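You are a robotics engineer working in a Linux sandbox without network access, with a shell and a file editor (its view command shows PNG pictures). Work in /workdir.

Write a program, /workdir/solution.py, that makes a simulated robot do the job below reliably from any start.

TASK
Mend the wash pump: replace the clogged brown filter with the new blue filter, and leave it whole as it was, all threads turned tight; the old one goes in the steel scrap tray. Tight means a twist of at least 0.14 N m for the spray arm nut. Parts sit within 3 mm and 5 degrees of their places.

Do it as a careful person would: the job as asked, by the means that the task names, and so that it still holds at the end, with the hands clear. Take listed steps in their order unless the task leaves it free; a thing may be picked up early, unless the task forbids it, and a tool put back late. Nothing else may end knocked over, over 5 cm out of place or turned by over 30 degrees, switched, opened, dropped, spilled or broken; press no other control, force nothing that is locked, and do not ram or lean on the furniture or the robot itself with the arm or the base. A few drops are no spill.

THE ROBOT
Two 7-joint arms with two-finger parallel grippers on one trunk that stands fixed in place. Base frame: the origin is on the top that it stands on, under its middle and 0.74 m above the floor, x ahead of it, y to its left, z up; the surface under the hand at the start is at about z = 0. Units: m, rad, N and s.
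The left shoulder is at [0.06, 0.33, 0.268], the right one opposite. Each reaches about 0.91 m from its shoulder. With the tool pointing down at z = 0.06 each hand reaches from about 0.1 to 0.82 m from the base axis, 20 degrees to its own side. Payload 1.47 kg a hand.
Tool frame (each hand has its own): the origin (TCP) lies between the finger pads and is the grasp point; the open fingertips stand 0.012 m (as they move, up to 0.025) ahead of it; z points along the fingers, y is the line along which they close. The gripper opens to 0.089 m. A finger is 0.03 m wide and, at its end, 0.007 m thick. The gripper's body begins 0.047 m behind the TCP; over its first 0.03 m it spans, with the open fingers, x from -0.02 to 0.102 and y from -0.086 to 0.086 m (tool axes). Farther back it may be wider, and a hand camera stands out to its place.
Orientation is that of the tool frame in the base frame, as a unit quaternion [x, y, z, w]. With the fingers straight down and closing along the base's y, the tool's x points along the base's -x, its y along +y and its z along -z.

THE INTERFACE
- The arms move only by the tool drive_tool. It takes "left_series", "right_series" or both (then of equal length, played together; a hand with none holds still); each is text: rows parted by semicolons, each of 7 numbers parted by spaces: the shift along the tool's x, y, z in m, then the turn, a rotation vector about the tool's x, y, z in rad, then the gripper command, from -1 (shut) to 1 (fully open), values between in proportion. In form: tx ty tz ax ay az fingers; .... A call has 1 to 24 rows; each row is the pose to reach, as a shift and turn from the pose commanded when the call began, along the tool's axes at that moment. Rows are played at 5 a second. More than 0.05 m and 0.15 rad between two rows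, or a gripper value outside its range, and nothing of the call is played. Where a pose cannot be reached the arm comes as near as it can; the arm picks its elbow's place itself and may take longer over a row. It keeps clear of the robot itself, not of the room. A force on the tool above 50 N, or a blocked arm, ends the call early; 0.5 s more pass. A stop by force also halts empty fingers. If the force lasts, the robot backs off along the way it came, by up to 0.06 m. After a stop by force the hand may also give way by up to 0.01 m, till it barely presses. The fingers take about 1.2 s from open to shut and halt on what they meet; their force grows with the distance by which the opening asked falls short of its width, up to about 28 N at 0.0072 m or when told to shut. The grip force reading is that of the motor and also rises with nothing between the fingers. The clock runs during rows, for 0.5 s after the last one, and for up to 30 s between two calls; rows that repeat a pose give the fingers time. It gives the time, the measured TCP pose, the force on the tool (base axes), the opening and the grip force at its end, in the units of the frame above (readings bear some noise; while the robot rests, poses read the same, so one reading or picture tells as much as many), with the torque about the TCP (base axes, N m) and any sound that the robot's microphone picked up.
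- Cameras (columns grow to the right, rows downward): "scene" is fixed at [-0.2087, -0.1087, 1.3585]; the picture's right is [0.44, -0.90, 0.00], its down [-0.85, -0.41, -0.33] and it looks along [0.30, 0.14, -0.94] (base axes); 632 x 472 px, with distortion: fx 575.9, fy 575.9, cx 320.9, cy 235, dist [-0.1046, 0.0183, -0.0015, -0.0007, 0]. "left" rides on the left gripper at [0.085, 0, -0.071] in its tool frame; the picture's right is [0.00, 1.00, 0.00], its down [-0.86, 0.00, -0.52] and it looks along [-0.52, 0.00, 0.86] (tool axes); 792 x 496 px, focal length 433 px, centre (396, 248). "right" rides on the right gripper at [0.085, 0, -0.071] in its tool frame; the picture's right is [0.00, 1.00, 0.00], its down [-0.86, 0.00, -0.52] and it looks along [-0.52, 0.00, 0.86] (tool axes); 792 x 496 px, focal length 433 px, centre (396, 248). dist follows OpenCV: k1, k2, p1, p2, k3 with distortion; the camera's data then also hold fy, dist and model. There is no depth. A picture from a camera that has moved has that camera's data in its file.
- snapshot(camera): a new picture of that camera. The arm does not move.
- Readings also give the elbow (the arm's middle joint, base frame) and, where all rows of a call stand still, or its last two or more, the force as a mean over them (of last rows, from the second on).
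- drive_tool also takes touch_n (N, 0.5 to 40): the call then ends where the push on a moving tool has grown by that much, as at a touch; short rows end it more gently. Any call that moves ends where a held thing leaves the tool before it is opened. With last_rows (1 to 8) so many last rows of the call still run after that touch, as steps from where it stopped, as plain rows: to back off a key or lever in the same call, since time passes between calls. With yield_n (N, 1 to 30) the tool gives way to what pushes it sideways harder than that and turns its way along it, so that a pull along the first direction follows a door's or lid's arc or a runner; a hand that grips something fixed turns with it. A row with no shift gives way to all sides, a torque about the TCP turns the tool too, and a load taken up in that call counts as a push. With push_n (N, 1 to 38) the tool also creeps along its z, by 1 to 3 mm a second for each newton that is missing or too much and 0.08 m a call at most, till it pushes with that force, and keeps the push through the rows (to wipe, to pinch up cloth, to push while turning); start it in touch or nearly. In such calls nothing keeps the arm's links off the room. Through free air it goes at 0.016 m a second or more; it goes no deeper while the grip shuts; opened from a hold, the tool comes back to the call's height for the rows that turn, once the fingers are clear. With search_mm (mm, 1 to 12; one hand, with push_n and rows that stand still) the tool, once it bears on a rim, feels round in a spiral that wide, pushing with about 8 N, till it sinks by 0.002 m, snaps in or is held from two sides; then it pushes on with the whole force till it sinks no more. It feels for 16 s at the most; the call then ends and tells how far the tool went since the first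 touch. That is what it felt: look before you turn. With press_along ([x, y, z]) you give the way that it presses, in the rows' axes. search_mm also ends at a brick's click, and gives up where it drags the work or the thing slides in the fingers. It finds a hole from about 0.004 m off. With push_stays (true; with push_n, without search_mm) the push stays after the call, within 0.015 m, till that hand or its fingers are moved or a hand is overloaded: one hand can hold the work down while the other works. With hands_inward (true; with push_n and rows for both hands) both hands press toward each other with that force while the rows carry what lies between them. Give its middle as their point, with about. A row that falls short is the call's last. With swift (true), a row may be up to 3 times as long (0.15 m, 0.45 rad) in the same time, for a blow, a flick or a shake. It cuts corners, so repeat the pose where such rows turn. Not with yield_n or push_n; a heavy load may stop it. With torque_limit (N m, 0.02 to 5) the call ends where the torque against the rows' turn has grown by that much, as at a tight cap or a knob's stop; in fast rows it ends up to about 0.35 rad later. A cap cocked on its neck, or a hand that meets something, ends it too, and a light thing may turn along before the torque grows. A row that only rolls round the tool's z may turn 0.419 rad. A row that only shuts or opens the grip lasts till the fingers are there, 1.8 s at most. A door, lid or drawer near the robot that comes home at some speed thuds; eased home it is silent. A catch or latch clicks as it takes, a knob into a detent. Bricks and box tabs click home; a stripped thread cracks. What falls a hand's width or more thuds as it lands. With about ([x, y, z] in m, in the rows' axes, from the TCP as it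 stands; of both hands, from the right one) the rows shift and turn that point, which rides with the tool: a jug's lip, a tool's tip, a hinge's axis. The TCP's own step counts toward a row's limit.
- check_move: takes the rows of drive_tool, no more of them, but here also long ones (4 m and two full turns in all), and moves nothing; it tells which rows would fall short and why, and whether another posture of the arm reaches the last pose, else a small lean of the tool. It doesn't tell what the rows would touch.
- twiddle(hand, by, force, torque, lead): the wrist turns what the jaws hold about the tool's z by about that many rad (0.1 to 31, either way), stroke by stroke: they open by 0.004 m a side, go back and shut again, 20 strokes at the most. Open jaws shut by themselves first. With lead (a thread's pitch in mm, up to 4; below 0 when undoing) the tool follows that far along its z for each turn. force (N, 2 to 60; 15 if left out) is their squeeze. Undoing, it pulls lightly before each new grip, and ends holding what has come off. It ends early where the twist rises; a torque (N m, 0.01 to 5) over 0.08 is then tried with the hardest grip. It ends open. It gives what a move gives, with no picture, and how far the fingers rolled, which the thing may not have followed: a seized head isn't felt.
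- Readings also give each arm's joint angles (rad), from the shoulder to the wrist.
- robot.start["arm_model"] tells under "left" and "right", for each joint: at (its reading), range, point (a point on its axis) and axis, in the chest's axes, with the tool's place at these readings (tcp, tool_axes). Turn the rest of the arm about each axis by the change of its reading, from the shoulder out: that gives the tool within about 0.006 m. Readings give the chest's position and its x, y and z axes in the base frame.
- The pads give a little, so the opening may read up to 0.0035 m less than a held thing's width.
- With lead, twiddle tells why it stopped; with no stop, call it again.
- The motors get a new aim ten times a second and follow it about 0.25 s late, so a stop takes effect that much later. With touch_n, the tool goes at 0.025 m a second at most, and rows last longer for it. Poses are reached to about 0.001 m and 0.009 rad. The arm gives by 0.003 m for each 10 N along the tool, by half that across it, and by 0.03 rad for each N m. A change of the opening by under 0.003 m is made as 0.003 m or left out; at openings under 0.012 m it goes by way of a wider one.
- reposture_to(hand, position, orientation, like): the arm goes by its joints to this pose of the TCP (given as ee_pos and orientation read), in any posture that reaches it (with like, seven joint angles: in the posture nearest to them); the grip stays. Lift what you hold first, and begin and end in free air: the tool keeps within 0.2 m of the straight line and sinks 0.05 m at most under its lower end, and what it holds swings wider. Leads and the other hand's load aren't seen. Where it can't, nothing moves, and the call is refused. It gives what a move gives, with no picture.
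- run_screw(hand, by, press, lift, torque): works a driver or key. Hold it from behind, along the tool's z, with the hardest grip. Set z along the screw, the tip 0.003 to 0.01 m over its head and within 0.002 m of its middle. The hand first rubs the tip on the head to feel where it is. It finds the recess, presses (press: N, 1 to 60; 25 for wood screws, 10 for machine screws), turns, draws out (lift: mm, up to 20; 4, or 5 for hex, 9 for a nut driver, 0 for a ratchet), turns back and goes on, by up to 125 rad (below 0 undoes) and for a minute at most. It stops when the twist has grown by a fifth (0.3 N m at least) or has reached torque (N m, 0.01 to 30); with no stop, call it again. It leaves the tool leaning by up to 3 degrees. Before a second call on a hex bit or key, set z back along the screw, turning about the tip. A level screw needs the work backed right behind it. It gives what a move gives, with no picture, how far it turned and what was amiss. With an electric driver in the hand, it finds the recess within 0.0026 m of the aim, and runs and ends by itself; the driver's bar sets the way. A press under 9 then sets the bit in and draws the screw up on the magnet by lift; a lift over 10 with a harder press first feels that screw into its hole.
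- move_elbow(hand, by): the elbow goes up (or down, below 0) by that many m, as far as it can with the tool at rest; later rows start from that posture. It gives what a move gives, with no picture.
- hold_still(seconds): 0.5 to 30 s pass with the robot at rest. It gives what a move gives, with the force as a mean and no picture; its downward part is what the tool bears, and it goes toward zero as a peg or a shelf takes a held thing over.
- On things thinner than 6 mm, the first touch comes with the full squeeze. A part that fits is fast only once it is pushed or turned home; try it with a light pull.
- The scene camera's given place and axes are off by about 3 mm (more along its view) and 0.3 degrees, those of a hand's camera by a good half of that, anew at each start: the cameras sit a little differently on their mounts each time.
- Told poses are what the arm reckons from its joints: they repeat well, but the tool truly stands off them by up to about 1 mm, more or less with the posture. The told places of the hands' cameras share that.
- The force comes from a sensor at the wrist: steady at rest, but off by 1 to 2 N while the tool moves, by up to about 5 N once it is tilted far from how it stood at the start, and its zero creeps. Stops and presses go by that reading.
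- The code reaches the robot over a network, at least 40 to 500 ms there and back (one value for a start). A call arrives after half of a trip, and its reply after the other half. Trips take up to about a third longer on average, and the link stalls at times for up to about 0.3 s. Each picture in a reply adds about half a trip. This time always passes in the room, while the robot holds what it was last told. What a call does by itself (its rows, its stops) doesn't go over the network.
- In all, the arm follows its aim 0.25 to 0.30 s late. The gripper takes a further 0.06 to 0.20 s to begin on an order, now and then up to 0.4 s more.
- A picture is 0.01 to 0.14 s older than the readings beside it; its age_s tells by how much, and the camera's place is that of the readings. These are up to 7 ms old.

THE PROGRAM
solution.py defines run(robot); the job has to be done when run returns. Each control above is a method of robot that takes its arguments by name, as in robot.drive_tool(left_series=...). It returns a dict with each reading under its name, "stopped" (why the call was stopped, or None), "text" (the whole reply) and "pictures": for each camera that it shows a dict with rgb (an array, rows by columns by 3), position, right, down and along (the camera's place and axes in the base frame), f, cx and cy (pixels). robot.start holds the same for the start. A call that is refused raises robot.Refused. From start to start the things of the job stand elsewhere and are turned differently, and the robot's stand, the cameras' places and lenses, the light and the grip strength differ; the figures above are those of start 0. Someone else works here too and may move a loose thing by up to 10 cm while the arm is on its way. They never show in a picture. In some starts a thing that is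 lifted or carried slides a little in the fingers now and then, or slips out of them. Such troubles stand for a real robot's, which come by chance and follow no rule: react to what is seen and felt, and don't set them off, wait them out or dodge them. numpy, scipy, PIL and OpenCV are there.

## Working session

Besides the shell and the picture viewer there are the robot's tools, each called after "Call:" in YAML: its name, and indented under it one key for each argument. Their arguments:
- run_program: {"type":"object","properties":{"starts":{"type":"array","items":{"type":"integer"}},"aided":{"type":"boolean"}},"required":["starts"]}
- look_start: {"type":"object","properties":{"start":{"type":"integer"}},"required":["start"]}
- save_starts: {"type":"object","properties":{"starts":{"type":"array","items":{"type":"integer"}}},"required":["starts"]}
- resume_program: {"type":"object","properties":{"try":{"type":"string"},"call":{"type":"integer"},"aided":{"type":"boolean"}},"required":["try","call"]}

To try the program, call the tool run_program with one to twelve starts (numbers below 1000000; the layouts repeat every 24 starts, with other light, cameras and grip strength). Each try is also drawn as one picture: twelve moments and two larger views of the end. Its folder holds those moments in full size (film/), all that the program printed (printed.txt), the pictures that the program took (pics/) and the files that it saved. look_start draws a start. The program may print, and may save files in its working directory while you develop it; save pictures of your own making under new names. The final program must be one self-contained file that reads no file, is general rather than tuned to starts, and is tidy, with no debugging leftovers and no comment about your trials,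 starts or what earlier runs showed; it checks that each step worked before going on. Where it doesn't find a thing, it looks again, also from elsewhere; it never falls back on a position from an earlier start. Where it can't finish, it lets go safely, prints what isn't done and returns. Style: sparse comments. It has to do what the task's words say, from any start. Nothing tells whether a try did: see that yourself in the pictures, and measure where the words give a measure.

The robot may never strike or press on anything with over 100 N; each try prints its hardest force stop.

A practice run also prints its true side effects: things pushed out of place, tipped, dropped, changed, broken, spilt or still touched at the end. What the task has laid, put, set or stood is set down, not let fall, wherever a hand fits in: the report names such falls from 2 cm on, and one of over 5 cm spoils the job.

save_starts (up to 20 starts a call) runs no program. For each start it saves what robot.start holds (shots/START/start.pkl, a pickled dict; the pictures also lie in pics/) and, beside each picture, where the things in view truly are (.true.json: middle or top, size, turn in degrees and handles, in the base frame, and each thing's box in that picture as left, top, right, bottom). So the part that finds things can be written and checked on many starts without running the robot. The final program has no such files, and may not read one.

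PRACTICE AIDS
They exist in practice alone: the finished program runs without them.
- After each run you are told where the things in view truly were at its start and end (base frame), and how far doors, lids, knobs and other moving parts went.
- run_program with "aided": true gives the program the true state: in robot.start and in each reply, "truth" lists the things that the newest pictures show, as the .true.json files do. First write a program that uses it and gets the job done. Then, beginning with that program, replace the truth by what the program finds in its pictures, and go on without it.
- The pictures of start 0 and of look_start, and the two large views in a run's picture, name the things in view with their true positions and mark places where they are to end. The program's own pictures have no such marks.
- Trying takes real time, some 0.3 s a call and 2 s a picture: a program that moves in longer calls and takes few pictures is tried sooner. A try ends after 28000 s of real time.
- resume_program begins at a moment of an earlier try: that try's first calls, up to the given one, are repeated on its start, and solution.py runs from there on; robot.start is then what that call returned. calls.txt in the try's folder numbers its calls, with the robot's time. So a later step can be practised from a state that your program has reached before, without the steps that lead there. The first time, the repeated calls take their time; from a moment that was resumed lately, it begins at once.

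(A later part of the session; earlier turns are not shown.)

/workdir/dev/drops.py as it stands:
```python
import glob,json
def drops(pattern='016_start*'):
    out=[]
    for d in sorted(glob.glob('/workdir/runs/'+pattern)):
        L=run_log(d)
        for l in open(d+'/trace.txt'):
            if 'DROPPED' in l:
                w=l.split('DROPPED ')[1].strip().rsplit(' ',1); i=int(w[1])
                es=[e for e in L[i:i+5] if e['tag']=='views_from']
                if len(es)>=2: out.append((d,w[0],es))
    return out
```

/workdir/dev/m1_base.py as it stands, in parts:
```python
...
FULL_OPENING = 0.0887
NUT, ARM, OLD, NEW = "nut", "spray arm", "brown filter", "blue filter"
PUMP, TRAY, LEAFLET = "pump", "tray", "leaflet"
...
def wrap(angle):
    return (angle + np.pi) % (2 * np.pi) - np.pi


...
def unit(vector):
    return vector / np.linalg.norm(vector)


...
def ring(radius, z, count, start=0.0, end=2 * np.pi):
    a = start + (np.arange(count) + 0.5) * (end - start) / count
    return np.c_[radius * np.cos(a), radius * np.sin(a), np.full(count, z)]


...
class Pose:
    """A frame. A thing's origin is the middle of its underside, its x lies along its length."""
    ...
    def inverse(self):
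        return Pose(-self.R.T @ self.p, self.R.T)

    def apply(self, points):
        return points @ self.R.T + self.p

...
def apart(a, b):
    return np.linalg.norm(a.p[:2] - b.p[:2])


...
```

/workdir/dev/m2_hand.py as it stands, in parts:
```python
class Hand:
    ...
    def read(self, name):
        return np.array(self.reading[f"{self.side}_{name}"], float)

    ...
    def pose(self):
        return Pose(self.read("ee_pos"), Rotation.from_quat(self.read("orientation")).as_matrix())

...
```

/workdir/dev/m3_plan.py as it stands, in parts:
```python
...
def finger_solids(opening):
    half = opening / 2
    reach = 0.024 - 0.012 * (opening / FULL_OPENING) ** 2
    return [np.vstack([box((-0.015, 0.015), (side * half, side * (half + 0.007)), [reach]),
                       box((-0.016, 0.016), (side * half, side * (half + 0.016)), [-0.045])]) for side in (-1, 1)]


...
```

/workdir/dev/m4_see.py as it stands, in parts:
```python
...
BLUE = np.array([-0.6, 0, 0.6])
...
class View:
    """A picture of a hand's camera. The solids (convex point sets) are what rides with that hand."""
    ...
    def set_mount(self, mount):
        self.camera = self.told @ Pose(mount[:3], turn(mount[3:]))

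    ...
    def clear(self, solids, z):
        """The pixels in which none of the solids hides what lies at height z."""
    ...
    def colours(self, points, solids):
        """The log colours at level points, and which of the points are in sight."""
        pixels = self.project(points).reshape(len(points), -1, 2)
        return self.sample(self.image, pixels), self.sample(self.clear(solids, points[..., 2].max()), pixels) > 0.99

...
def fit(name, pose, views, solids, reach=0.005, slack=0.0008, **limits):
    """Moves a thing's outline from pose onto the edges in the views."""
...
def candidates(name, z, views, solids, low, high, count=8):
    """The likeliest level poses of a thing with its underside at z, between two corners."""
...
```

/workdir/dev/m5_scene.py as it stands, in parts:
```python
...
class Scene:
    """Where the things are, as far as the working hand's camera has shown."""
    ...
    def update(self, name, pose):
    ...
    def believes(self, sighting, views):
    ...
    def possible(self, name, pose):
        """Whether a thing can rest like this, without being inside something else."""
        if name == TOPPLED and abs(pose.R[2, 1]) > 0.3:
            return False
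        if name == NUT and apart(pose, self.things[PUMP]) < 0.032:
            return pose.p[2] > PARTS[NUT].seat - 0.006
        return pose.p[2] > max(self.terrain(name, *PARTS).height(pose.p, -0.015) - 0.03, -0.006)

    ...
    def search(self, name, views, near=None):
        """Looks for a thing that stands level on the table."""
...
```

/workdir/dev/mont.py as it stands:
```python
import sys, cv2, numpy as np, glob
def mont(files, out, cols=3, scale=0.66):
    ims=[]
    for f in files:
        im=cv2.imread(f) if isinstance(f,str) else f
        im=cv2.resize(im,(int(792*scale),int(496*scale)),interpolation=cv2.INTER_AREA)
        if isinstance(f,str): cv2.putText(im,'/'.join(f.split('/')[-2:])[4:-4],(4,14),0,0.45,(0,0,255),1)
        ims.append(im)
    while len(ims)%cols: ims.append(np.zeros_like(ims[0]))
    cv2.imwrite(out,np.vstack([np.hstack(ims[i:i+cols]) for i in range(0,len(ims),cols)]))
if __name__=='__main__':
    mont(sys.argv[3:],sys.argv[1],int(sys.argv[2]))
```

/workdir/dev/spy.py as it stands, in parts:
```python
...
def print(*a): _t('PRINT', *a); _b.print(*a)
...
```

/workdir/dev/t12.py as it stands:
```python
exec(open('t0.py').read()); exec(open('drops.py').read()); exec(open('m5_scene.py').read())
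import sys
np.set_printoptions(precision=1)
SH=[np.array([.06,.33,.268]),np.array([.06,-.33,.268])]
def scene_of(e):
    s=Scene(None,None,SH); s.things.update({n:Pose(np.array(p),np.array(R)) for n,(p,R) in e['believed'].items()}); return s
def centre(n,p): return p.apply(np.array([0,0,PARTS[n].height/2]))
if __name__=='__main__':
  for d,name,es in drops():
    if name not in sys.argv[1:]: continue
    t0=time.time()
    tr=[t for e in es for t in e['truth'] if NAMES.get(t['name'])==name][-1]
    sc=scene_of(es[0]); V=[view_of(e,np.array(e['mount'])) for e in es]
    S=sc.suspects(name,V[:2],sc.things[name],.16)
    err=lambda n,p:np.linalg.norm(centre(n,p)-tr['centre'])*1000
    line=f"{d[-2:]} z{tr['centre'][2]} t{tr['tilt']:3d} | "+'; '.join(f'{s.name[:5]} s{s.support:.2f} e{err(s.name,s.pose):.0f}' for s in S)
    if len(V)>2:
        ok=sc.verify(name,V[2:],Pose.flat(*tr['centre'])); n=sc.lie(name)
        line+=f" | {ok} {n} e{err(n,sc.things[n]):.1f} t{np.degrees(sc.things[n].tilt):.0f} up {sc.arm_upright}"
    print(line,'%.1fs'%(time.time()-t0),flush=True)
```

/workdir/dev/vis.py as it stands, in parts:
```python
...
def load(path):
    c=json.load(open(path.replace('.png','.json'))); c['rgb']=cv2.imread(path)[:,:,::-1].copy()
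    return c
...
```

View /tmp/m102.png

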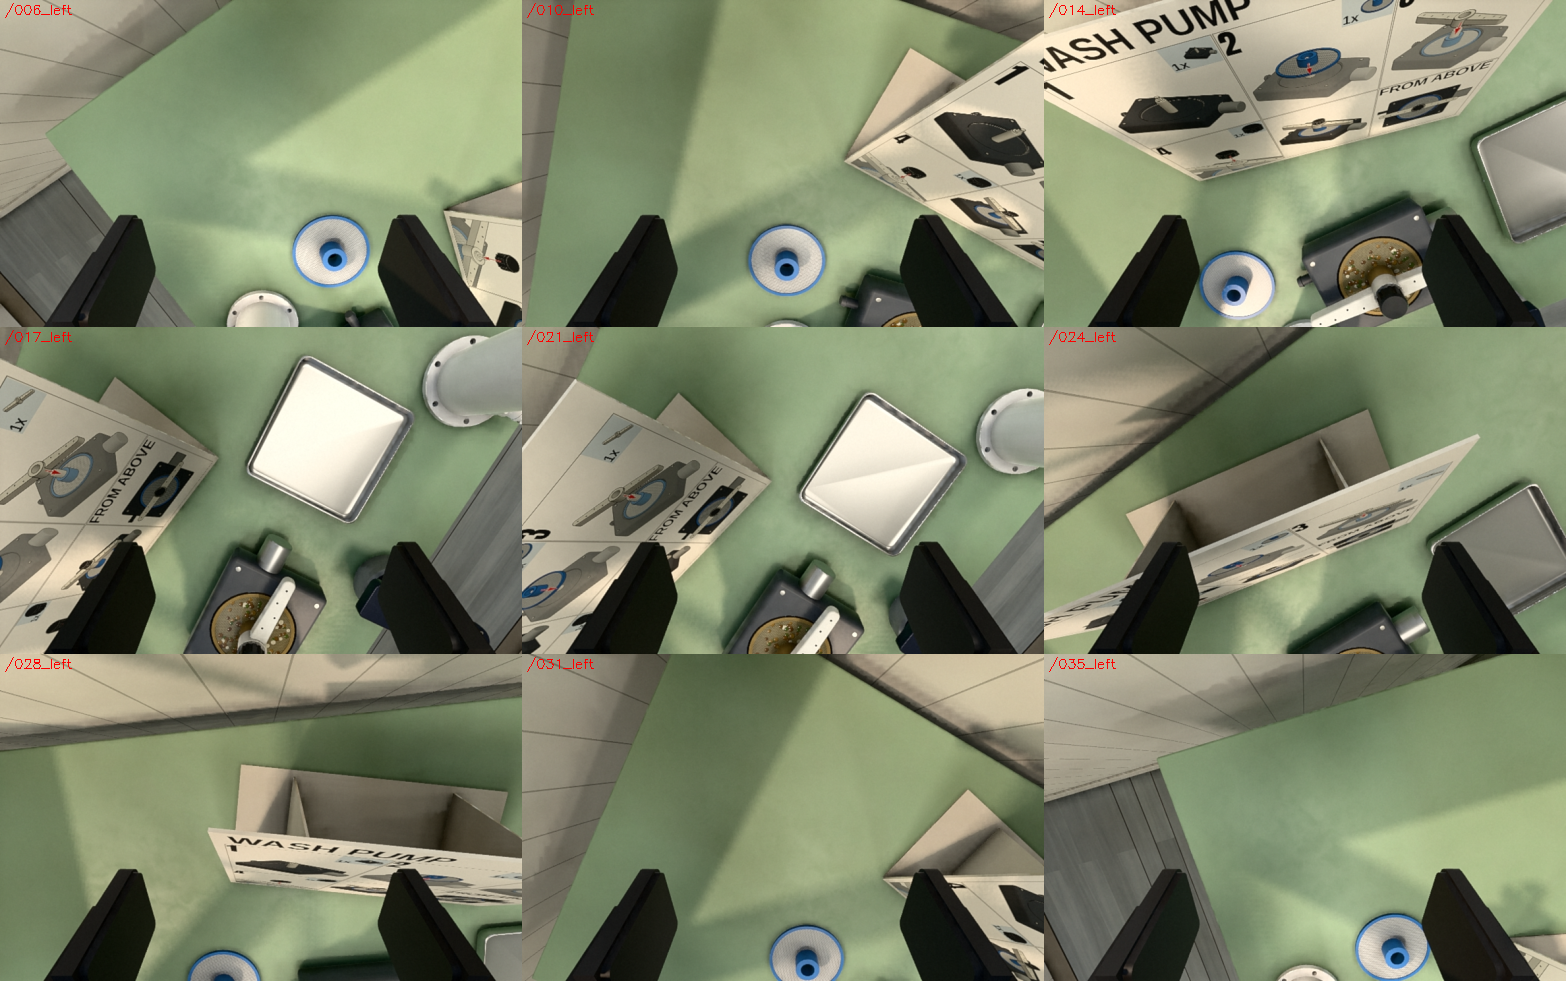

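View /workdir/runs/029_start102/film.png

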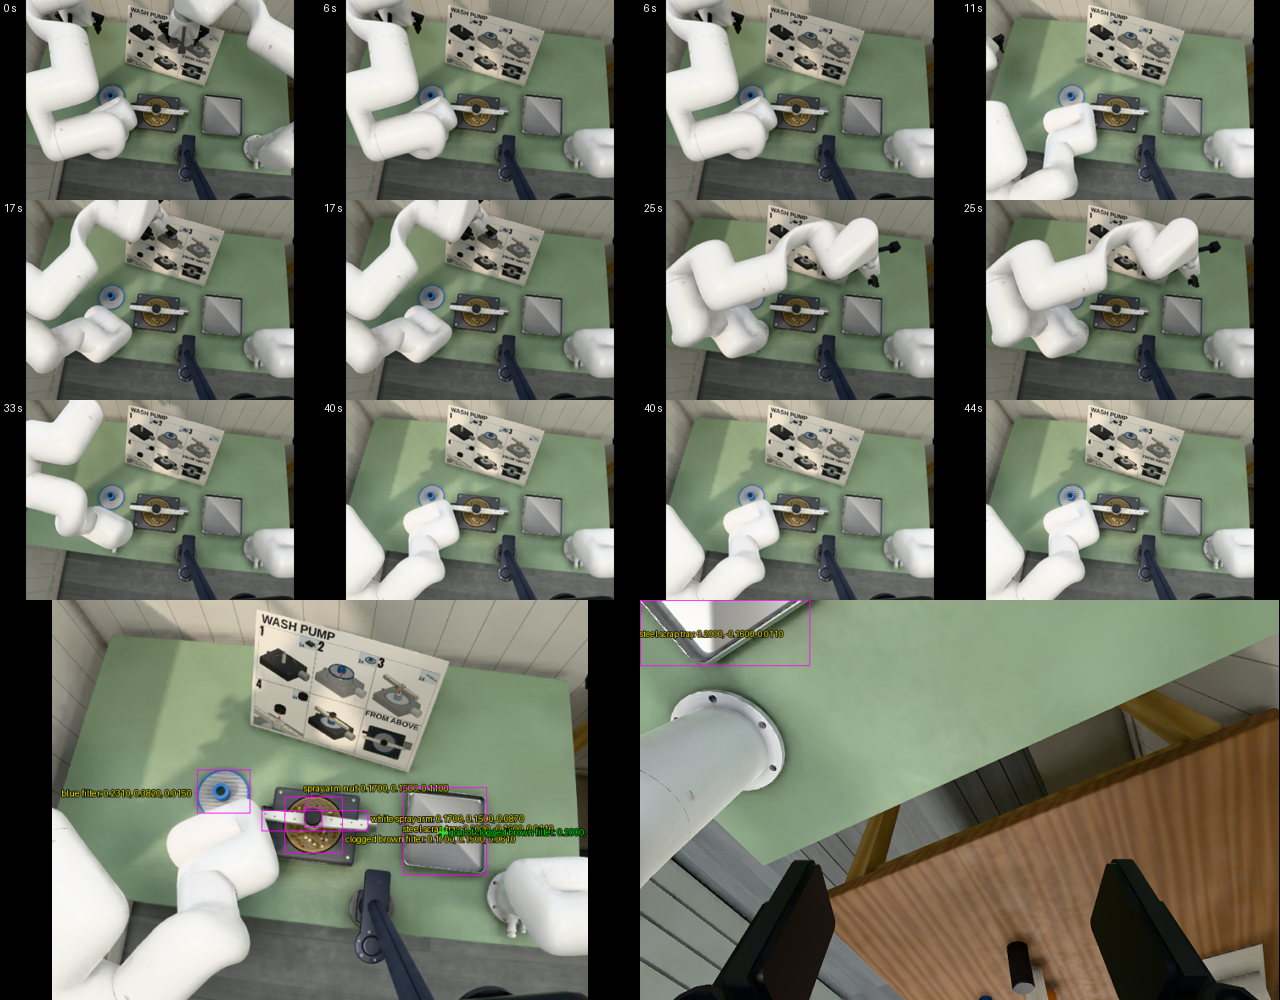

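```bash
cd /workdir/dev; cat data.py | head -60; cat ../runs/029_start102/pics/006_left.json; cat build.sh
```

```text
import json, glob, cv2, numpy as np
exec(open('/workdir/dev/m1_base.py').read())
NAMES = {'spray arm nut': NUT, 'white spray arm': ARM, 'clogged brown filter': OLD, 'blue filter': NEW,
         'wash pump': PUMP, 'steel scrap tray': TRAY, 'leaflet': LEAFLET}
def true_poses(truth):
    out = {}
    for t in truth:
        n = NAMES.get(t['name'])
        if not n: continue
        p = Pose.flat(t['centre'][0], t['centre'][1], t['foot_top_z'][0], np.radians(t['yaw']))
        if n == PUMP: p = p @ Pose.flat(-0.009, 0, 0)
        out[n] = p
    return out
def run_log(d):
    log = json.load(open(d + '/log.json')); known = {}
    for e in log:
        known = {**known, **true_poses(e['truth'])}
        e['things'] = known; e['dir'] = d; e['tag'] = e['name'][5:]
        e['tool'] = Pose(np.array(e['tcp']), np.array(e['R']))
    return log
def picture(e):
    p = dict(e['pic']); p['rgb'] = cv2.imread(f"{e['dir']}/{e['name']}.jpg")[:, :, ::-1].copy(); return p
RUNS = sorted(glob.glob('/workdir/runs/012_start*')) + sorted(glob.glob('/workdir/runs/011_start*'))
{"position": [0.2623, 0.6462, 0.4546], "right": [0.8412, -0.5407, 0.0025], "down": [-0.5309, -0.8251, 0.1933], "along": [-0.1024, -0.164, -0.9811], "f": 433.0, "cx": 396.0, "cy": 248.0, "age_s": 0.025}cd /workdir/dev
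python - "$@" <<'Q'
import sys
parts=[open(f).read().strip('\n') for f in ('m1_base.py','m2_hand.py','m3_plan.py','m4_see.py','m5_scene.py','m6_job.py')]
s='\n\n\n'.join(parts)+'\n'
if sys.argv[1]=='dev': s+=open('spy.py').read()
for extra in sys.argv[2:]: s+=open(extra).read()
open('/workdir/solution.py','w').write(s)
compile(s,'solution.py','exec')
Q
wc -l /workdir/solution.py
```

```bash
cd /workdir/dev; cat > t24.py <<'E'
exec(open('t12.py').read().split("if __name__")[0])
def pic_views(d, count=None):
    out=[]
    for f in sorted(glob.glob(d+'/pics/*_left.png'))[1:][:count]:
        p=json.load(open(f[:-4]+'.json')); p['rgb']=cv2.imread(f)[:,:,::-1].copy()
        v=View(p)
        camR=np.column_stack([[0,1,0],unit(np.array([-0.86,0,-0.52])),unit(np.array([-0.52,0,0.86]))])
        tool=v.told@Pose(np.array([0.085,0,-0.071]),camR).inverse()
        v.solids=[tool.apply(s) for s in finger_solids(FULL_OPENING)]
        out.append(v)
    return out
if __name__=='__main__':
    np.set_printoptions(precision=3)
    V=pic_views('../runs/029_start102')
    for views in (V[:4],V):
        sc=Scene(None,None,SH)
        for n in (LEAFLET,PUMP,TRAY): print(n, sc.search(n,views), sc.things.get(n) and (sc.things[n].p, sc.things[n].yaw))
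        solids=sc.solids(NEW)
        for g in candidates(NEW,0.0,views,solids,sc.LOW,sc.HIGH):
            s=fit(NEW,g,views,solids,0.01,0.0015)
            rim = s.pose.apply(ring(0.0625, 0.005, 48))
            t=np.concatenate([c[seen]@BLUE for c,seen in (v.colours(rim,sc.solids(OLD,NEW)) for v in views)])
            print(g.p,s.pose.p,'sup %.2f seen %.2f doubt %.4f'%(s.support,s.seen,s.doubt),sc.possible(NEW,s.pose),sc.believes(s,views),'tint',np.percentile(t,[25,50,75]) if len(t) else None)
E
python t24.py
```

```text
leaflet True (array([0.472, 0.121, 0.   ]), np.float64(-1.7701068273616107))
pump True (array([0.163, 0.148, 0.   ]), np.float64(1.5648389033202739))
tray True (array([ 0.197, -0.164,  0.   ]), np.float64(0.0026582372898166437))
[0.228 0.376 0.   ] [0.227 0.377 0.   ] sup 0.52 seen 2.96 doubt 0.0002 True True tint [0.059 0.204 0.341]
[0.73  0.382 0.   ] [0.732 0.387 0.   ] sup 0.11 seen 0.29 doubt 0.0012 True False tint [-0.117 -0.111 -0.106]
[0.742 0.398 0.   ] [ 0.74   0.393 -0.   ] sup 0.07 seen 0.29 doubt 0.0021 True False tint [-0.125 -0.115 -0.111]
[0.732 0.346 0.   ] [0.729 0.345 0.   ] sup 0.09 seen 0.39 doubt 0.0014 True False tint [-0.122 -0.113 -0.108]
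[0.75  0.378 0.   ] [ 0.748  0.374 -0.   ] sup 0.10 seen 0.27 doubt 0.0030 True False tint [-0.118 -0.115 -0.112]
[ 0.22  -0.188  0.   ] [ 0.227 -0.187  0.   ] sup 0.04 seen 1.57 doubt 0.0010 True False tint [-0.058 -0.052 -0.04 ]
[ 0.22 -0.2   0.  ] [ 0.225 -0.199  0.   ] sup 0.04 seen 1.53 doubt 0.0009 True False tint [-0.058 -0.051 -0.037]
[0.742 0.362 0.   ] [0.743 0.364 0.   ] sup 0.10 seen 0.29 doubt 0.0034 True False tint [-0.117 -0.113 -0.11 ]
leaflet True (array([0.471, 0.12 , 0.   ]), np.float64(-1.768193154342718))
pump True (array([0.164, 0.151, 0.   ]), np.float64(1.5521871833129062))
tray True (array([ 0.196, -0.164,  0.   ]), np.float64(-0.006480843247416085))
[0.228 0.376 0.   ] [0.227 0.377 0.   ] sup 0.53 seen 4.81 doubt 0.0002 True True tint [0.083 0.25  0.348]
[0.126 0.306 0.   ] [ 0.129  0.301 -0.   ] sup 0.13 seen 1.39 doubt 0.0017 True False tint [-0.094 -0.085 -0.023]
[0.498 0.076 0.   ] [ 0.498  0.075 -0.   ] sup 0.25 seen 0.05 doubt 0.0070 False False tint None
[0.158 0.274 0.   ] [0.15 0.28 0.  ] sup 0.11 seen 1.38 doubt 0.0024 False False tint [-0.097 -0.087 -0.014]
[0.148 0.282 0.   ] [0.14  0.288 0.   ] sup 0.13 seen 1.44 doubt 0.0022 True False tint [-0.098 -0.086 -0.07 ]
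[0.496 0.066 0.   ] [ 0.496  0.066 -0.   ] sup 0.24 seen 0.04 doubt 0.0068 False False tint None
[-0.072 -0.136  0.   ] [-0.073 -0.136  0.   ] sup 0.03 seen 1.98 doubt 0.0023 True False tint [-0.066 -0.03  -0.02 ]
[0.192 0.344 0.   ] [ 0.193  0.346 -0.   ] sup 0.06 seen 4.06 doubt 0.0006 True False tint [-0.087 -0.055  0.004]
```

```bash
cd /workdir/dev; cat > t25.py <<'E'
exec(open('t24.py').read().split("if __name__")[0])
np.set_printoptions(precision=3)
rng=np.random.default_rng(0)
for d in sorted(glob.glob('../runs/029_start*')):
    V=pic_views(d,4)
    sc=Scene(None,None,SH)
    for n in (LEAFLET,PUMP,TRAY): sc.search(n,V)
    solids=sc.solids(NEW)
    g=candidates(NEW,0.0,V,solids,sc.LOW,sc.HIGH)[0]
    sc.things[NEW]=fit(NEW,g,V,solids,0.01,0.0015).pose
    line=d[-3:]
    for n in (LEAFLET,PUMP,TRAY,NEW):
        if n not in sc.things: line+=f' | {n} none'; continue
        out=[]
        for slack in (0.0015,0.003,0.004):
            s=fit(n,sc.things[n],V,sc.solids(n),0.01,slack); out.append(s.support)
        worst=[]
        for slack in (0.003,):
            for k in range(8):
                m=np.r_[rng.normal(0,0.0017*1.5,3),rng.normal(0,0.003*1.5,3)]
                for v in V: v.set_mount(m)
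                worst.append(fit(n,sc.things[n],V,sc.solids(n),0.01,slack).support)
            for v in V: v.set_mount(np.zeros(6))
        line+=f' | {n[:4]} '+' '.join('%.2f'%x for x in out)+' w%.2f'%min(worst)+' seen%.1f'%s.seen
    print(line,flush=True)
print({n:round(1.3*Scene.SUPPORT[n],2) for n in (LEAFLET,PUMP,TRAY,NEW)})
E
python t25.py; cat ../runs/029_start111/printed.txt; ls ../runs/029_start111/pics | wc -l; grep -n snapshot ../runs/029_start111/calls.txt | awk '{print $1,$2}' | tr '\n' ' '
```

```text
Trying again: the spray arm doesn't sit right.
The pump has its new filter, the nut is tight and the old filter is in the tray.
160
5:5 10.6 8:8 13.8 11:11 17.1 14:14 20.8 17:17 28.9 20:20 33.5 23:23 38.1 26:26 42.7 29:29 47.8 32:32 49.8 34:34 52.5 40:40 61.6 46:46 72.0 52:52 81.4 61:61 93.6 70:70 106.0 78:78 117.2 85:85 127.8 94:94 140.1 103:103 151.9 111:111 161.7 114:114 167.0 119:119 172.3 122:122 175.7 124:124 176.9 126:126 179.6 129:129 184.5 133:133 193.4 138:138 198.8 142:142 206.4 144:144 207.6 149:149 212.7 152:152 218.3 155:155 222.5 163:163 230.9 167:167 239.1 171:171 241.9 173:173 244.4 176:176 247.9 179:179 252.0 184:184 259.8 188:188 267.4 192:192 270.1 195:195 273.7 198:198 277.8 202:202 286.2 208:208 292.0 210:210 293.1 215:215 305.3 219:219 310.0 222:222 314.1 225:225 323.1 228:228 327.3 231:231 331.5 234:234 346.1 237:237 348.0 239:239 350.6 242:242 355.5 245:245 357.4 252:252 365.4 255:255 368.9 260:260 372.6 265:265 377.7 268:268 381.9 271:271 385.1 280:280 396.4 286:286 406.1 292:292 415.9 299:299 426.4 304:304 435.3 312:312 446.0 320:320 457.0 328:328 468.3 333:333 477.0 360:360 503.7 364:364 508.9 367:367 512.6 Traceback (most recent call last):
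  File "/workdir/dev/t25.py", line 1, in <module>
    exec(open('t24.py').read().split("if __name__")[0])
    ~~~~^^^^^^^^^^^^^^^^^^^^^^^^^^^^^^^^^^^^^^^^^^^^^^^
  File "<string>", line 1
    exec(open('t12.py').read().split("
                                     ^
SyntaxError: unterminated string literal (detected at line 1)
```

```bash
cd /workdir/dev; cat > lib.py <<'E'
exec(open('t0.py').read()); exec(open('drops.py').read()); exec(open('m5_scene.py').read())
import sys
SH=[np.array([.06,.33,.268]),np.array([.06,-.33,.268])]
def pic_view(f, width=FULL_OPENING, mount=np.zeros(6)):
    p=json.load(open(f[:-4]+'.json')); p['rgb']=cv2.imread(f)[:,:,::-1].copy()
    v=View(p,(),mount)
    camR=np.column_stack([[0,1,0],unit(np.array([-0.86,0,-0.52])),unit(np.array([-0.52,0,0.86]))])
    v.tool=v.told@Pose(np.array([0.085,0,-0.071]),camR).inverse()
    v.solids=[v.tool.apply(s) for s in finger_solids(width)]
    return v
def pic_files(d): return sorted(glob.glob(d+'/pics/*_left.png'))[1:]
def pic_views(d, count=None): return [pic_view(f) for f in pic_files(d)[:count]]
E
sed -i "1s/.*/exec(open('lib.py').read())/" t25.py; python t25.py; ls ../runs/029_start111/pics/*_left.png | xargs -n1 basename | tr '\n' ' '
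```

```text
102 | leaf 0.54 0.77 0.79 w0.51 seen2.5 | pump 0.43 0.57 0.70 w0.39 seen1.4 | tray 0.44 0.67 0.96 w0.43 seen1.5 | blue 0.52 0.63 0.86 w0.49 seen3.0
103 | leaf 0.72 0.79 0.84 w0.51 seen2.7 | pump 0.74 0.77 0.79 w0.44 seen1.4 | tray 0.96 0.96 0.96 w0.57 seen1.5 | blue 0.98 0.98 0.98 w0.61 seen2.4
104 | leaf 0.57 0.58 0.84 w0.41 seen1.8 | pump 0.54 0.68 0.76 w0.44 seen1.4 | tray 0.96 0.96 0.96 w0.69 seen1.6 | blue 0.79 0.97 0.96 w0.65 seen2.8
105 | leaf 0.62 0.75 0.78 w0.62 seen2.1 | pump 0.63 0.67 0.72 w0.48 seen1.4 | tray 0.96 0.96 0.96 w0.44 seen1.6 | blue 0.95 0.98 0.98 w0.75 seen2.1
106 | leaf 0.71 0.92 0.97 w0.50 seen2.6 | pump 0.71 0.80 0.83 w0.47 seen1.4 | tray 0.91 0.96 0.96 w0.76 seen1.6 | blue 0.97 0.97 0.97 w0.79 seen1.4
107 | leaf 0.38 0.51 0.70 w0.45 seen2.1 | pump 0.44 0.57 0.70 w0.47 seen1.3 | tray 0.78 0.79 0.79 w0.48 seen1.5 | blue 0.58 0.83 0.90 w0.57 seen2.2
108 | leaf 0.66 0.92 0.95 w0.79 seen2.5 | pump 0.73 0.80 0.83 w0.46 seen1.4 | tray 0.95 0.95 0.96 w0.68 seen1.6 | blue 0.99 0.99 0.99 w0.61 seen3.0
109 | leaf 0.90 0.98 0.98 w0.46 seen2.7 | pump 0.74 0.80 0.81 w0.55 seen1.4 | tray 0.96 0.96 0.96 w0.54 seen1.6 | blue 0.98 0.98 0.98 w0.66 seen2.2
110 | leaf 0.63 0.66 0.88 w0.56 seen1.9 | pump 0.54 0.65 0.71 w0.41 seen1.4 | tray 0.96 0.96 0.96 w0.58 seen1.6 | blue 0.78 0.96 0.99 w0.51 seen2.8
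111 | leaf 0.66 0.77 0.83 w0.58 seen2.2 | pump 0.66 0.76 0.77 w0.49 seen1.4 | tray 0.94 0.94 0.96 w0.77 seen1.6 | blue 0.90 0.97 0.99 w0.54 seen2.6
113 | leaf 0.81 0.93 0.95 w0.45 seen3.0 | pump 0.60 0.75 0.81 w0.51 seen1.4 | tray 0.95 0.96 0.96 w0.55 seen1.6 | blue 0.92 0.98 0.98 w0.65 seen2.5
{'leaflet': 0.45, 'pump': 0.55, 'tray': 0.55, 'blue filter': 0.59}
000_left.png 007_left.png 010_left.png 014_left.png 017_left.png 021_left.png 025_left.png 028_left.png 032_left.png 036_left.png 039_left.png 041_left.png 049_left.png 057_left.png 064_left.png 076_left.png 087_left.png 096_left.png 105_left.png 116_left.png 126_left.png 135_left.png 139_left.png 144_left.png 147_left.png 150_left.png 152_left.png 155_left.png 160_left.png 165_left.png 170_left.png 172_left.png 177_left.png 181_left.png 184_left.png 193_left.png 197_left.png 202_left.png 204_left.png 207_left.png 210_left.png 216_left.png 220_left.png 224_left.png 228_left.png 231_left.png 236_left.png 242_left.png 244_left.png 250_left.png 254_left.png 257_left.png 261_left.png 264_left.png 267_left.png 271_left.png 274_left.png 276_left.png 279_left.png 282_left.png 290_left.png 293_left.png 298_left.png 303_left.png 306_left.png 310_left.png 319_left.png 326_left.png 332_left.png 339_left.png 345_left.png 353_left.png 362_left.png 370_left.png 376_left.png 404_left.png 408_left.png 411_left.png 
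```

```bash
cd /workdir/dev; cat > t26.py <<'E'
exec(open('lib.py').read())
np.set_printoptions(precision=3)
rng=np.random.default_rng(1)
slacks=(0.003,0.0045,0.006)
T={(n,s):[] for n in (LEAFLET,PUMP,TRAY,NEW) for s in slacks}; F={k:[] for k in T}
for d in sorted(glob.glob('../runs/029_start*')):
    V=pic_views(d,4)
    sc=Scene(None,None,SH)
    for n in (LEAFLET,PUMP,TRAY): sc.search(n,V)
    g=candidates(NEW,0.0,V,sc.solids(NEW),sc.LOW,sc.HIGH)[0]
    sc.things[NEW]=fit(NEW,g,V,sc.solids(NEW),0.01,0.0015).pose
    true=dict(sc.things)
    for k in range(3):
        m=np.r_[rng.normal(0,0.0017*1.5,3),rng.normal(0,0.003*1.5,3)]*(k>0)
        for v in V: v.set_mount(m)
        sc.things.clear()
        for n in (LEAFLET,PUMP,TRAY,NEW):
            solids=sc.solids(n)
            G=candidates(n,0.0,V,solids,sc.LOW,sc.HIGH)
            for sl in slacks:
                S=[fit(n,g,V,solids,max(0.01,2.5*sl),sl) for g in G]
                ok=[s for s in S if apart(s.pose,true[n])<0.025 and s.seen>0.55]
                no=[s for s in S if apart(s.pose,true[n])>=0.025 and s.seen>0.55]
                t=max(ok,key=lambda s:s.merit,default=None); f=max(no,key=lambda s:s.merit,default=None)
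                T[n,sl].append(t.support if t else 0); F[n,sl].append(max((s.support for s in no),default=0))
                if f and (not t or f.merit>t.merit): print(d[-3:],k,n,sl,'false wins',f.support,f.seen,t and t.support)
            sc.things[n]=true[n]
for k in T: print(k,'true',np.sort(T[k])[:5],'false',np.sort(F[k])[-4:])
E
time python t26.py
```

```text
108 2 leaflet 0.003 false wins 0.5408012545998835 1.0166666666666666 0.3356903603991623
110 2 tray 0.003 false wins 0.7705990425263992 1.3125 0.5705570173852238
('leaflet', 0.003) true [0.336 0.418 0.45  0.506 0.553] false [0.623 0.625 0.629 0.633]
('leaflet', 0.0045) true [0.544 0.573 0.648 0.651 0.666] false [0.65  0.66  0.683 0.684]
('leaflet', 0.006) true [0.63  0.685 0.795 0.802 0.817] false [0.685 0.7   0.706 0.706]
('pump', 0.003) true [0.461 0.473 0.494 0.507 0.509] false [0.445 0.451 0.454 0.474]
('pump', 0.0045) true [0.626 0.649 0.651 0.661 0.664] false [0.498 0.502 0.506 0.506]
('pump', 0.006) true [0.679 0.69  0.699 0.7   0.719] false [0.533 0.537 0.553 0.593]
('tray', 0.003) true [0.519 0.571 0.583 0.59  0.603] false [0.909 0.914 0.918 0.928]
('tray', 0.0045) true [0.596 0.777 0.784 0.786 0.813] false [0.927 0.927 0.928 0.931]
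('tray', 0.006) true [0.835 0.851 0.938 0.94  0.948] false [0.933 0.941 0.942 0.945]
('blue filter', 0.003) true [0.529 0.583 0.595 0.633 0.635] false [0.154 0.157 0.162 0.167]
('blue filter', 0.0045) true [0.66  0.706 0.732 0.855 0.868] false [0.184 0.2   0.206 0.215]
('blue filter', 0.006) true [0.871 0.875 0.885 0.936 0.945] false [0.21  0.211 0.213 0.219]
real	5m29.624s
user	5m26.150s
sys	0m5.838s
```

```bash
cd /workdir/dev; python mont.py /tmp/m111.png 3 ../runs/029_start111/pics/{236,242,244,250,254,257,261,264,267}_left.png; sed -n '195,225p' ../runs/029_start111/calls.txt | tr '\n' ';'
```

```text
195 273.7 s snapshot;196 275.7 s drive_tool;197 277.8 s drive_tool;198 277.8 s snapshot;199 278.1 s check_move;200 283.5 s drive_tool;201 286.2 s drive_tool;202 286.2 s snapshot;203 287.2 s drive_tool;204 288.0 s drive_tool;205 288.8 s drive_tool;206 289.7 s drive_tool;207 291.9 s drive_tool;208 292.0 s snapshot;209 293.1 s drive_tool;210 293.1 s snapshot;211 301.8 s drive_tool;212 302.9 s drive_tool;213 304.1 s drive_tool;214 305.2 s drive_tool;215 305.3 s snapshot;216 306.2 s drive_tool;217 306.3 s check_move;218 310.0 s drive_tool;219 310.0 s snapshot;220 310.2 s check_move;221 314.0 s drive_tool;222 314.1 s snapshot;223 320.4 s check_move;224 323.0 s drive_tool;225 323.1 s snapshot;
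```

View /tmp/m111.png

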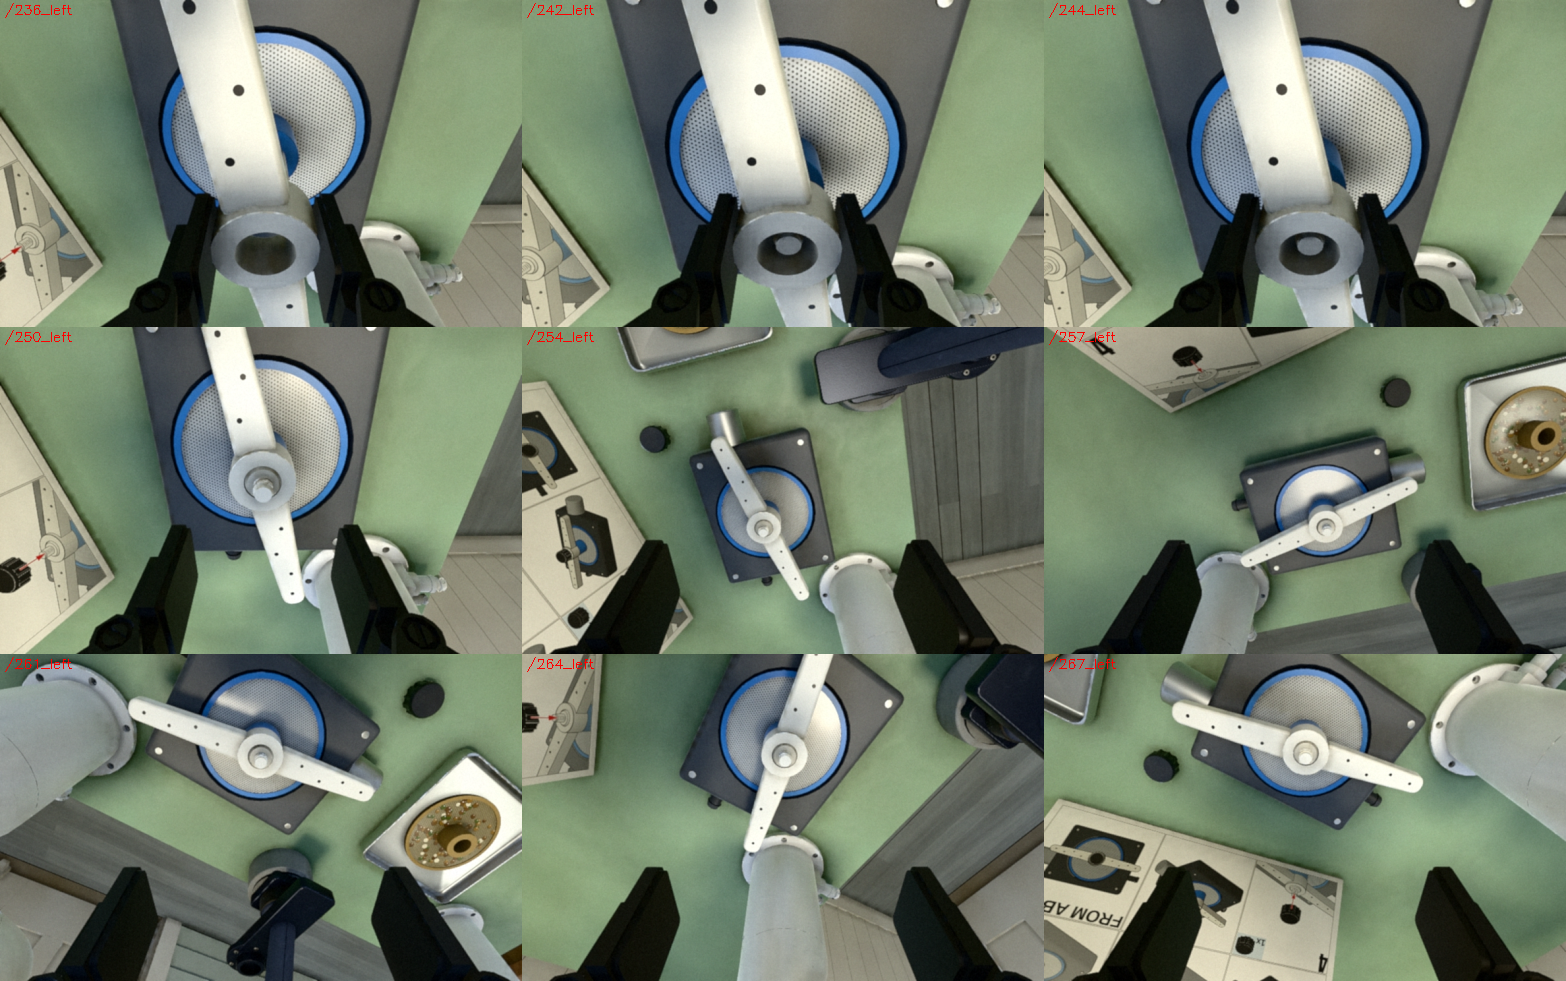

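```bash
cd /workdir/dev; cat > t27.py <<'E'
exec(open('lib.py').read())
np.set_printoptions(precision=3)
for d in sorted(glob.glob('../runs/029_start*')):
    V=pic_views(d,4)
    sc=Scene(None,None,SH)
    for n in (LEAFLET,PUMP,TRAY):
        solids=sc.solids(n)
        S=[fit(n,g,V,solids,0.015,0.006) for g in candidates(n,0.0,V,solids,sc.LOW,sc.HIGH)]
        S=sorted([s for s in S if s.seen>0.55],key=lambda s:-s.merit)
        D=[]
        for s in S:
            if all(apart(s.pose,o.pose)>0.02 or abs(wrap(4*(s.pose.yaw-o.pose.yaw)))>.5 for o in D): D.append(s)
        print(d[-3:],n[:4],' | '.join(f'{s.pose.p[:2]} y{s.pose.yaw:.2f} s{s.support:.2f} n{s.seen:.1f} m{s.merit:.2f} {"" if sc.possible(n,s.pose) else "X"}' for s in D[:3]),flush=True)
        sc.update(n,D[0].pose)
E
time python t27.py;  python mont.py /tmp/m111.png 3 ../runs/029_start111/pics/{216,220,224,228,231,236}_left.png
```

```text
102 leaf [0.473 0.119] y-1.77 s0.86 n2.5 m1.29  | [0.054 0.174] y-0.14 s0.60 n0.8 m0.50  | [ 0.199 -0.287] y1.64 s0.45 n1.0 m0.44 
102 pump [0.164 0.149] y1.56 s0.76 n1.4 m1.03  | [0.148 0.092] y3.09 s0.44 n1.2 m0.53  | [0.225 0.113] y0.58 s0.31 n2.0 m0.46 
102 tray [ 0.196 -0.164] y0.00 s0.96 n1.5 m1.44  | [0.497 0.237] y1.37 s0.95 n1.1 m1.02 X | [0.45  0.004] y1.37 s0.94 n1.0 m0.89 X
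103 leaf [0.514 0.042] y-1.77 s0.96 n2.7 m1.44  | [ 0.203 -0.288] y1.63 s0.51 n0.9 m0.48  | [0.056 0.169] y-0.12 s0.55 n0.8 m0.45 
103 pump [0.169 0.147] y1.57 s0.80 n1.4 m1.11  | [0.17  0.096] y1.55 s0.42 n1.6 m0.63  | [0.133 0.099] y0.33 s0.53 n1.1 m0.59 
103 tray [ 0.201 -0.164] y0.00 s0.96 n1.5 m1.44  | [0.536 0.164] y1.37 s0.80 n1.2 m0.96 X | [0.164 0.159] y-0.00 s0.82 n1.0 m0.78 X
104 leaf [0.474 0.017] y-1.46 s0.86 n1.8 m1.29  | [ 0.483 -0.071] y-1.46 s0.66 n1.7 m1.00  | [ 0.204 -0.284] y1.65 s0.47 n1.0 m0.47 
104 pump [0.17  0.153] y1.57 s0.79 n1.4 m1.10  | [0.145 0.193] y2.94 s0.51 n1.2 m0.62  | [0.134 0.104] y0.33 s0.53 n1.1 m0.59 
104 tray [ 0.201 -0.158] y0.00 s0.96 n1.6 m1.44  | [0.462 0.142] y0.10 s0.94 n1.0 m0.98 X | [0.472 0.052] y0.10 s0.92 n0.8 m0.69 X
105 leaf [0.469 0.154] y-1.39 s0.82 n2.1 m1.23  | [ 0.207 -0.285] y1.66 s0.45 n1.0 m0.45  | [ 0.087 -0.166] y-0.00 s0.58 n0.7 m0.42 
105 pump [0.17  0.151] y1.57 s0.73 n1.4 m1.00  | [0.134 0.102] y0.33 s0.52 n1.1 m0.59  | [0.123 0.224] y2.80 s0.40 n1.0 m0.41 
105 tray [ 0.202 -0.16 ] y0.01 s0.96 n1.6 m1.44  | [0.451 0.273] y0.17 s0.73 n1.1 m0.82 X | [0.475 0.139] y0.17 s0.80 n0.8 m0.61 X
106 leaf [0.492 0.132] y-1.65 s0.96 n2.6 m1.44  | [0.054 0.169] y-0.06 s0.67 n0.8 m0.56  | [ 0.205 -0.287] y1.65 s0.50 n1.0 m0.49 
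106 pump [0.17 0.15] y1.57 s0.84 n1.4 m1.16  | [0.143 0.097] y0.29 s0.50 n1.3 m0.65  | [0.154 0.093] y3.09 s0.48 n1.2 m0.59 
106 tray [ 0.201 -0.162] y-0.00 s0.96 n1.6 m1.44  | [0.501 0.254] y1.49 s0.77 n1.2 m0.89 X | [0.482 0.012] y1.49 s0.93 n0.9 m0.84 X
107 leaf [0.493 0.062] y-1.40 s0.80 n2.1 m1.19  | [ 0.2   -0.286] y1.59 s0.63 n1.0 m0.61  | [0.047 0.158] y-0.02 s0.67 n0.8 m0.54 
107 pump [0.17  0.142] y1.56 s0.77 n1.3 m1.02  | [0.136 0.095] y0.32 s0.50 n1.1 m0.56  | [0.066 0.161] y2.57 s0.48 n0.7 m0.33 
107 tray [ 0.2   -0.167] y0.01 s0.96 n1.5 m1.44  | [0.478 0.184] y0.18 s0.76 n1.1 m0.86 X | [0.488 0.132] y0.18 s0.80 n0.8 m0.60 X
108 leaf [0.51  0.074] y-1.59 s0.99 n2.5 m1.48  | [0.056 0.171] y-0.10 s0.65 n0.8 m0.54  | [ 0.203 -0.285] y1.64 s0.52 n1.0 m0.51 
108 pump [0.17  0.151] y1.57 s0.85 n1.4 m1.16  | [0.142 0.188] y2.93 s0.59 n1.2 m0.70  | [0.171 0.103] y1.55 s0.46 n1.6 m0.69 
108 tray [ 0.2   -0.161] y-0.00 s0.96 n1.6 m1.44  | [0.165 0.163] y0.00 s0.76 n1.0 m0.78 X | [ 0.506 -0.044] y-0.04 s0.93 n0.8 m0.72 X
109 leaf [0.542 0.147] y-1.62 s0.97 n2.7 m1.46  | [0.054 0.17 ] y-0.08 s0.61 n0.8 m0.51  | [ 0.203 -0.286] y1.64 s0.51 n1.0 m0.50 
109 pump [0.171 0.15 ] y1.57 s0.82 n1.4 m1.12  | [0.156 0.163] y0.05 s0.49 n1.3 m0.64  | [0.134 0.103] y0.32 s0.52 n1.1 m0.59 
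109 tray [ 0.201 -0.161] y-0.00 s0.96 n1.6 m1.44  | [0.546 0.268] y1.52 s0.66 n1.1 m0.74 X | [0.164 0.162] y-0.01 s0.67 n1.0 m0.64 X
110 leaf [0.456 0.043] y-1.44 s0.90 n1.9 m1.36  | [ 0.468 -0.045] y-1.44 s0.67 n1.6 m1.01  | [ 0.204 -0.284] y1.66 s0.42 n1.0 m0.43 
110 pump [0.168 0.152] y1.57 s0.76 n1.4 m1.05  | [0.132 0.104] y0.32 s0.50 n1.1 m0.55  | [0.155 0.093] y-3.14 s0.40 n1.3 m0.51 
110 tray [ 0.2   -0.159] y0.00 s0.96 n1.6 m1.44  | [0.443 0.166] y0.12 s0.80 n1.4 m1.08 X | [0.457 0.06 ] y0.13 s0.87 n0.9 m0.79 X
111 leaf [0.478 0.135] y-1.40 s0.91 n2.2 m1.36  | [0.054 0.171] y-0.07 s0.63 n0.8 m0.52  | [0.651 0.061] y0.24 s0.63 n0.8 m0.51 
111 pump [0.17  0.151] y1.57 s0.80 n1.4 m1.10  | [0.134 0.104] y0.32 s0.52 n1.1 m0.58  | [0.154 0.095] y3.08 s0.45 n1.2 m0.55 
111 tray [ 0.202 -0.159] y-0.00 s0.96 n1.6 m1.44  | [0.459 0.256] y0.17 s0.74 n1.1 m0.85 X | [0.479 0.139] y0.17 s0.89 n0.8 m0.67 X
113 leaf [0.525 0.275] y-1.45 s0.96 n3.0 m1.44  | [0.059 0.174] y-0.14 s0.58 n0.8 m0.48  | [ 0.207 -0.285] y1.66 s0.45 n1.0 m0.44 
113 pump [0.17  0.152] y1.57 s0.81 n1.4 m1.11  | [0.156 0.138] y-0.05 s0.50 n1.3 m0.67  | [0.154 0.097] y3.08 s0.47 n1.2 m0.58 
113 tray [ 0.202 -0.159] y0.00 s0.96 n1.6 m1.44  | [0.539 0.152] y0.11 s0.94 n1.1 m1.07 X | [0.51  0.397] y0.12 s0.94 n1.0 m0.98 X
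real	0m38.149s
user	0m37.775s
sys	0m0.611s
```

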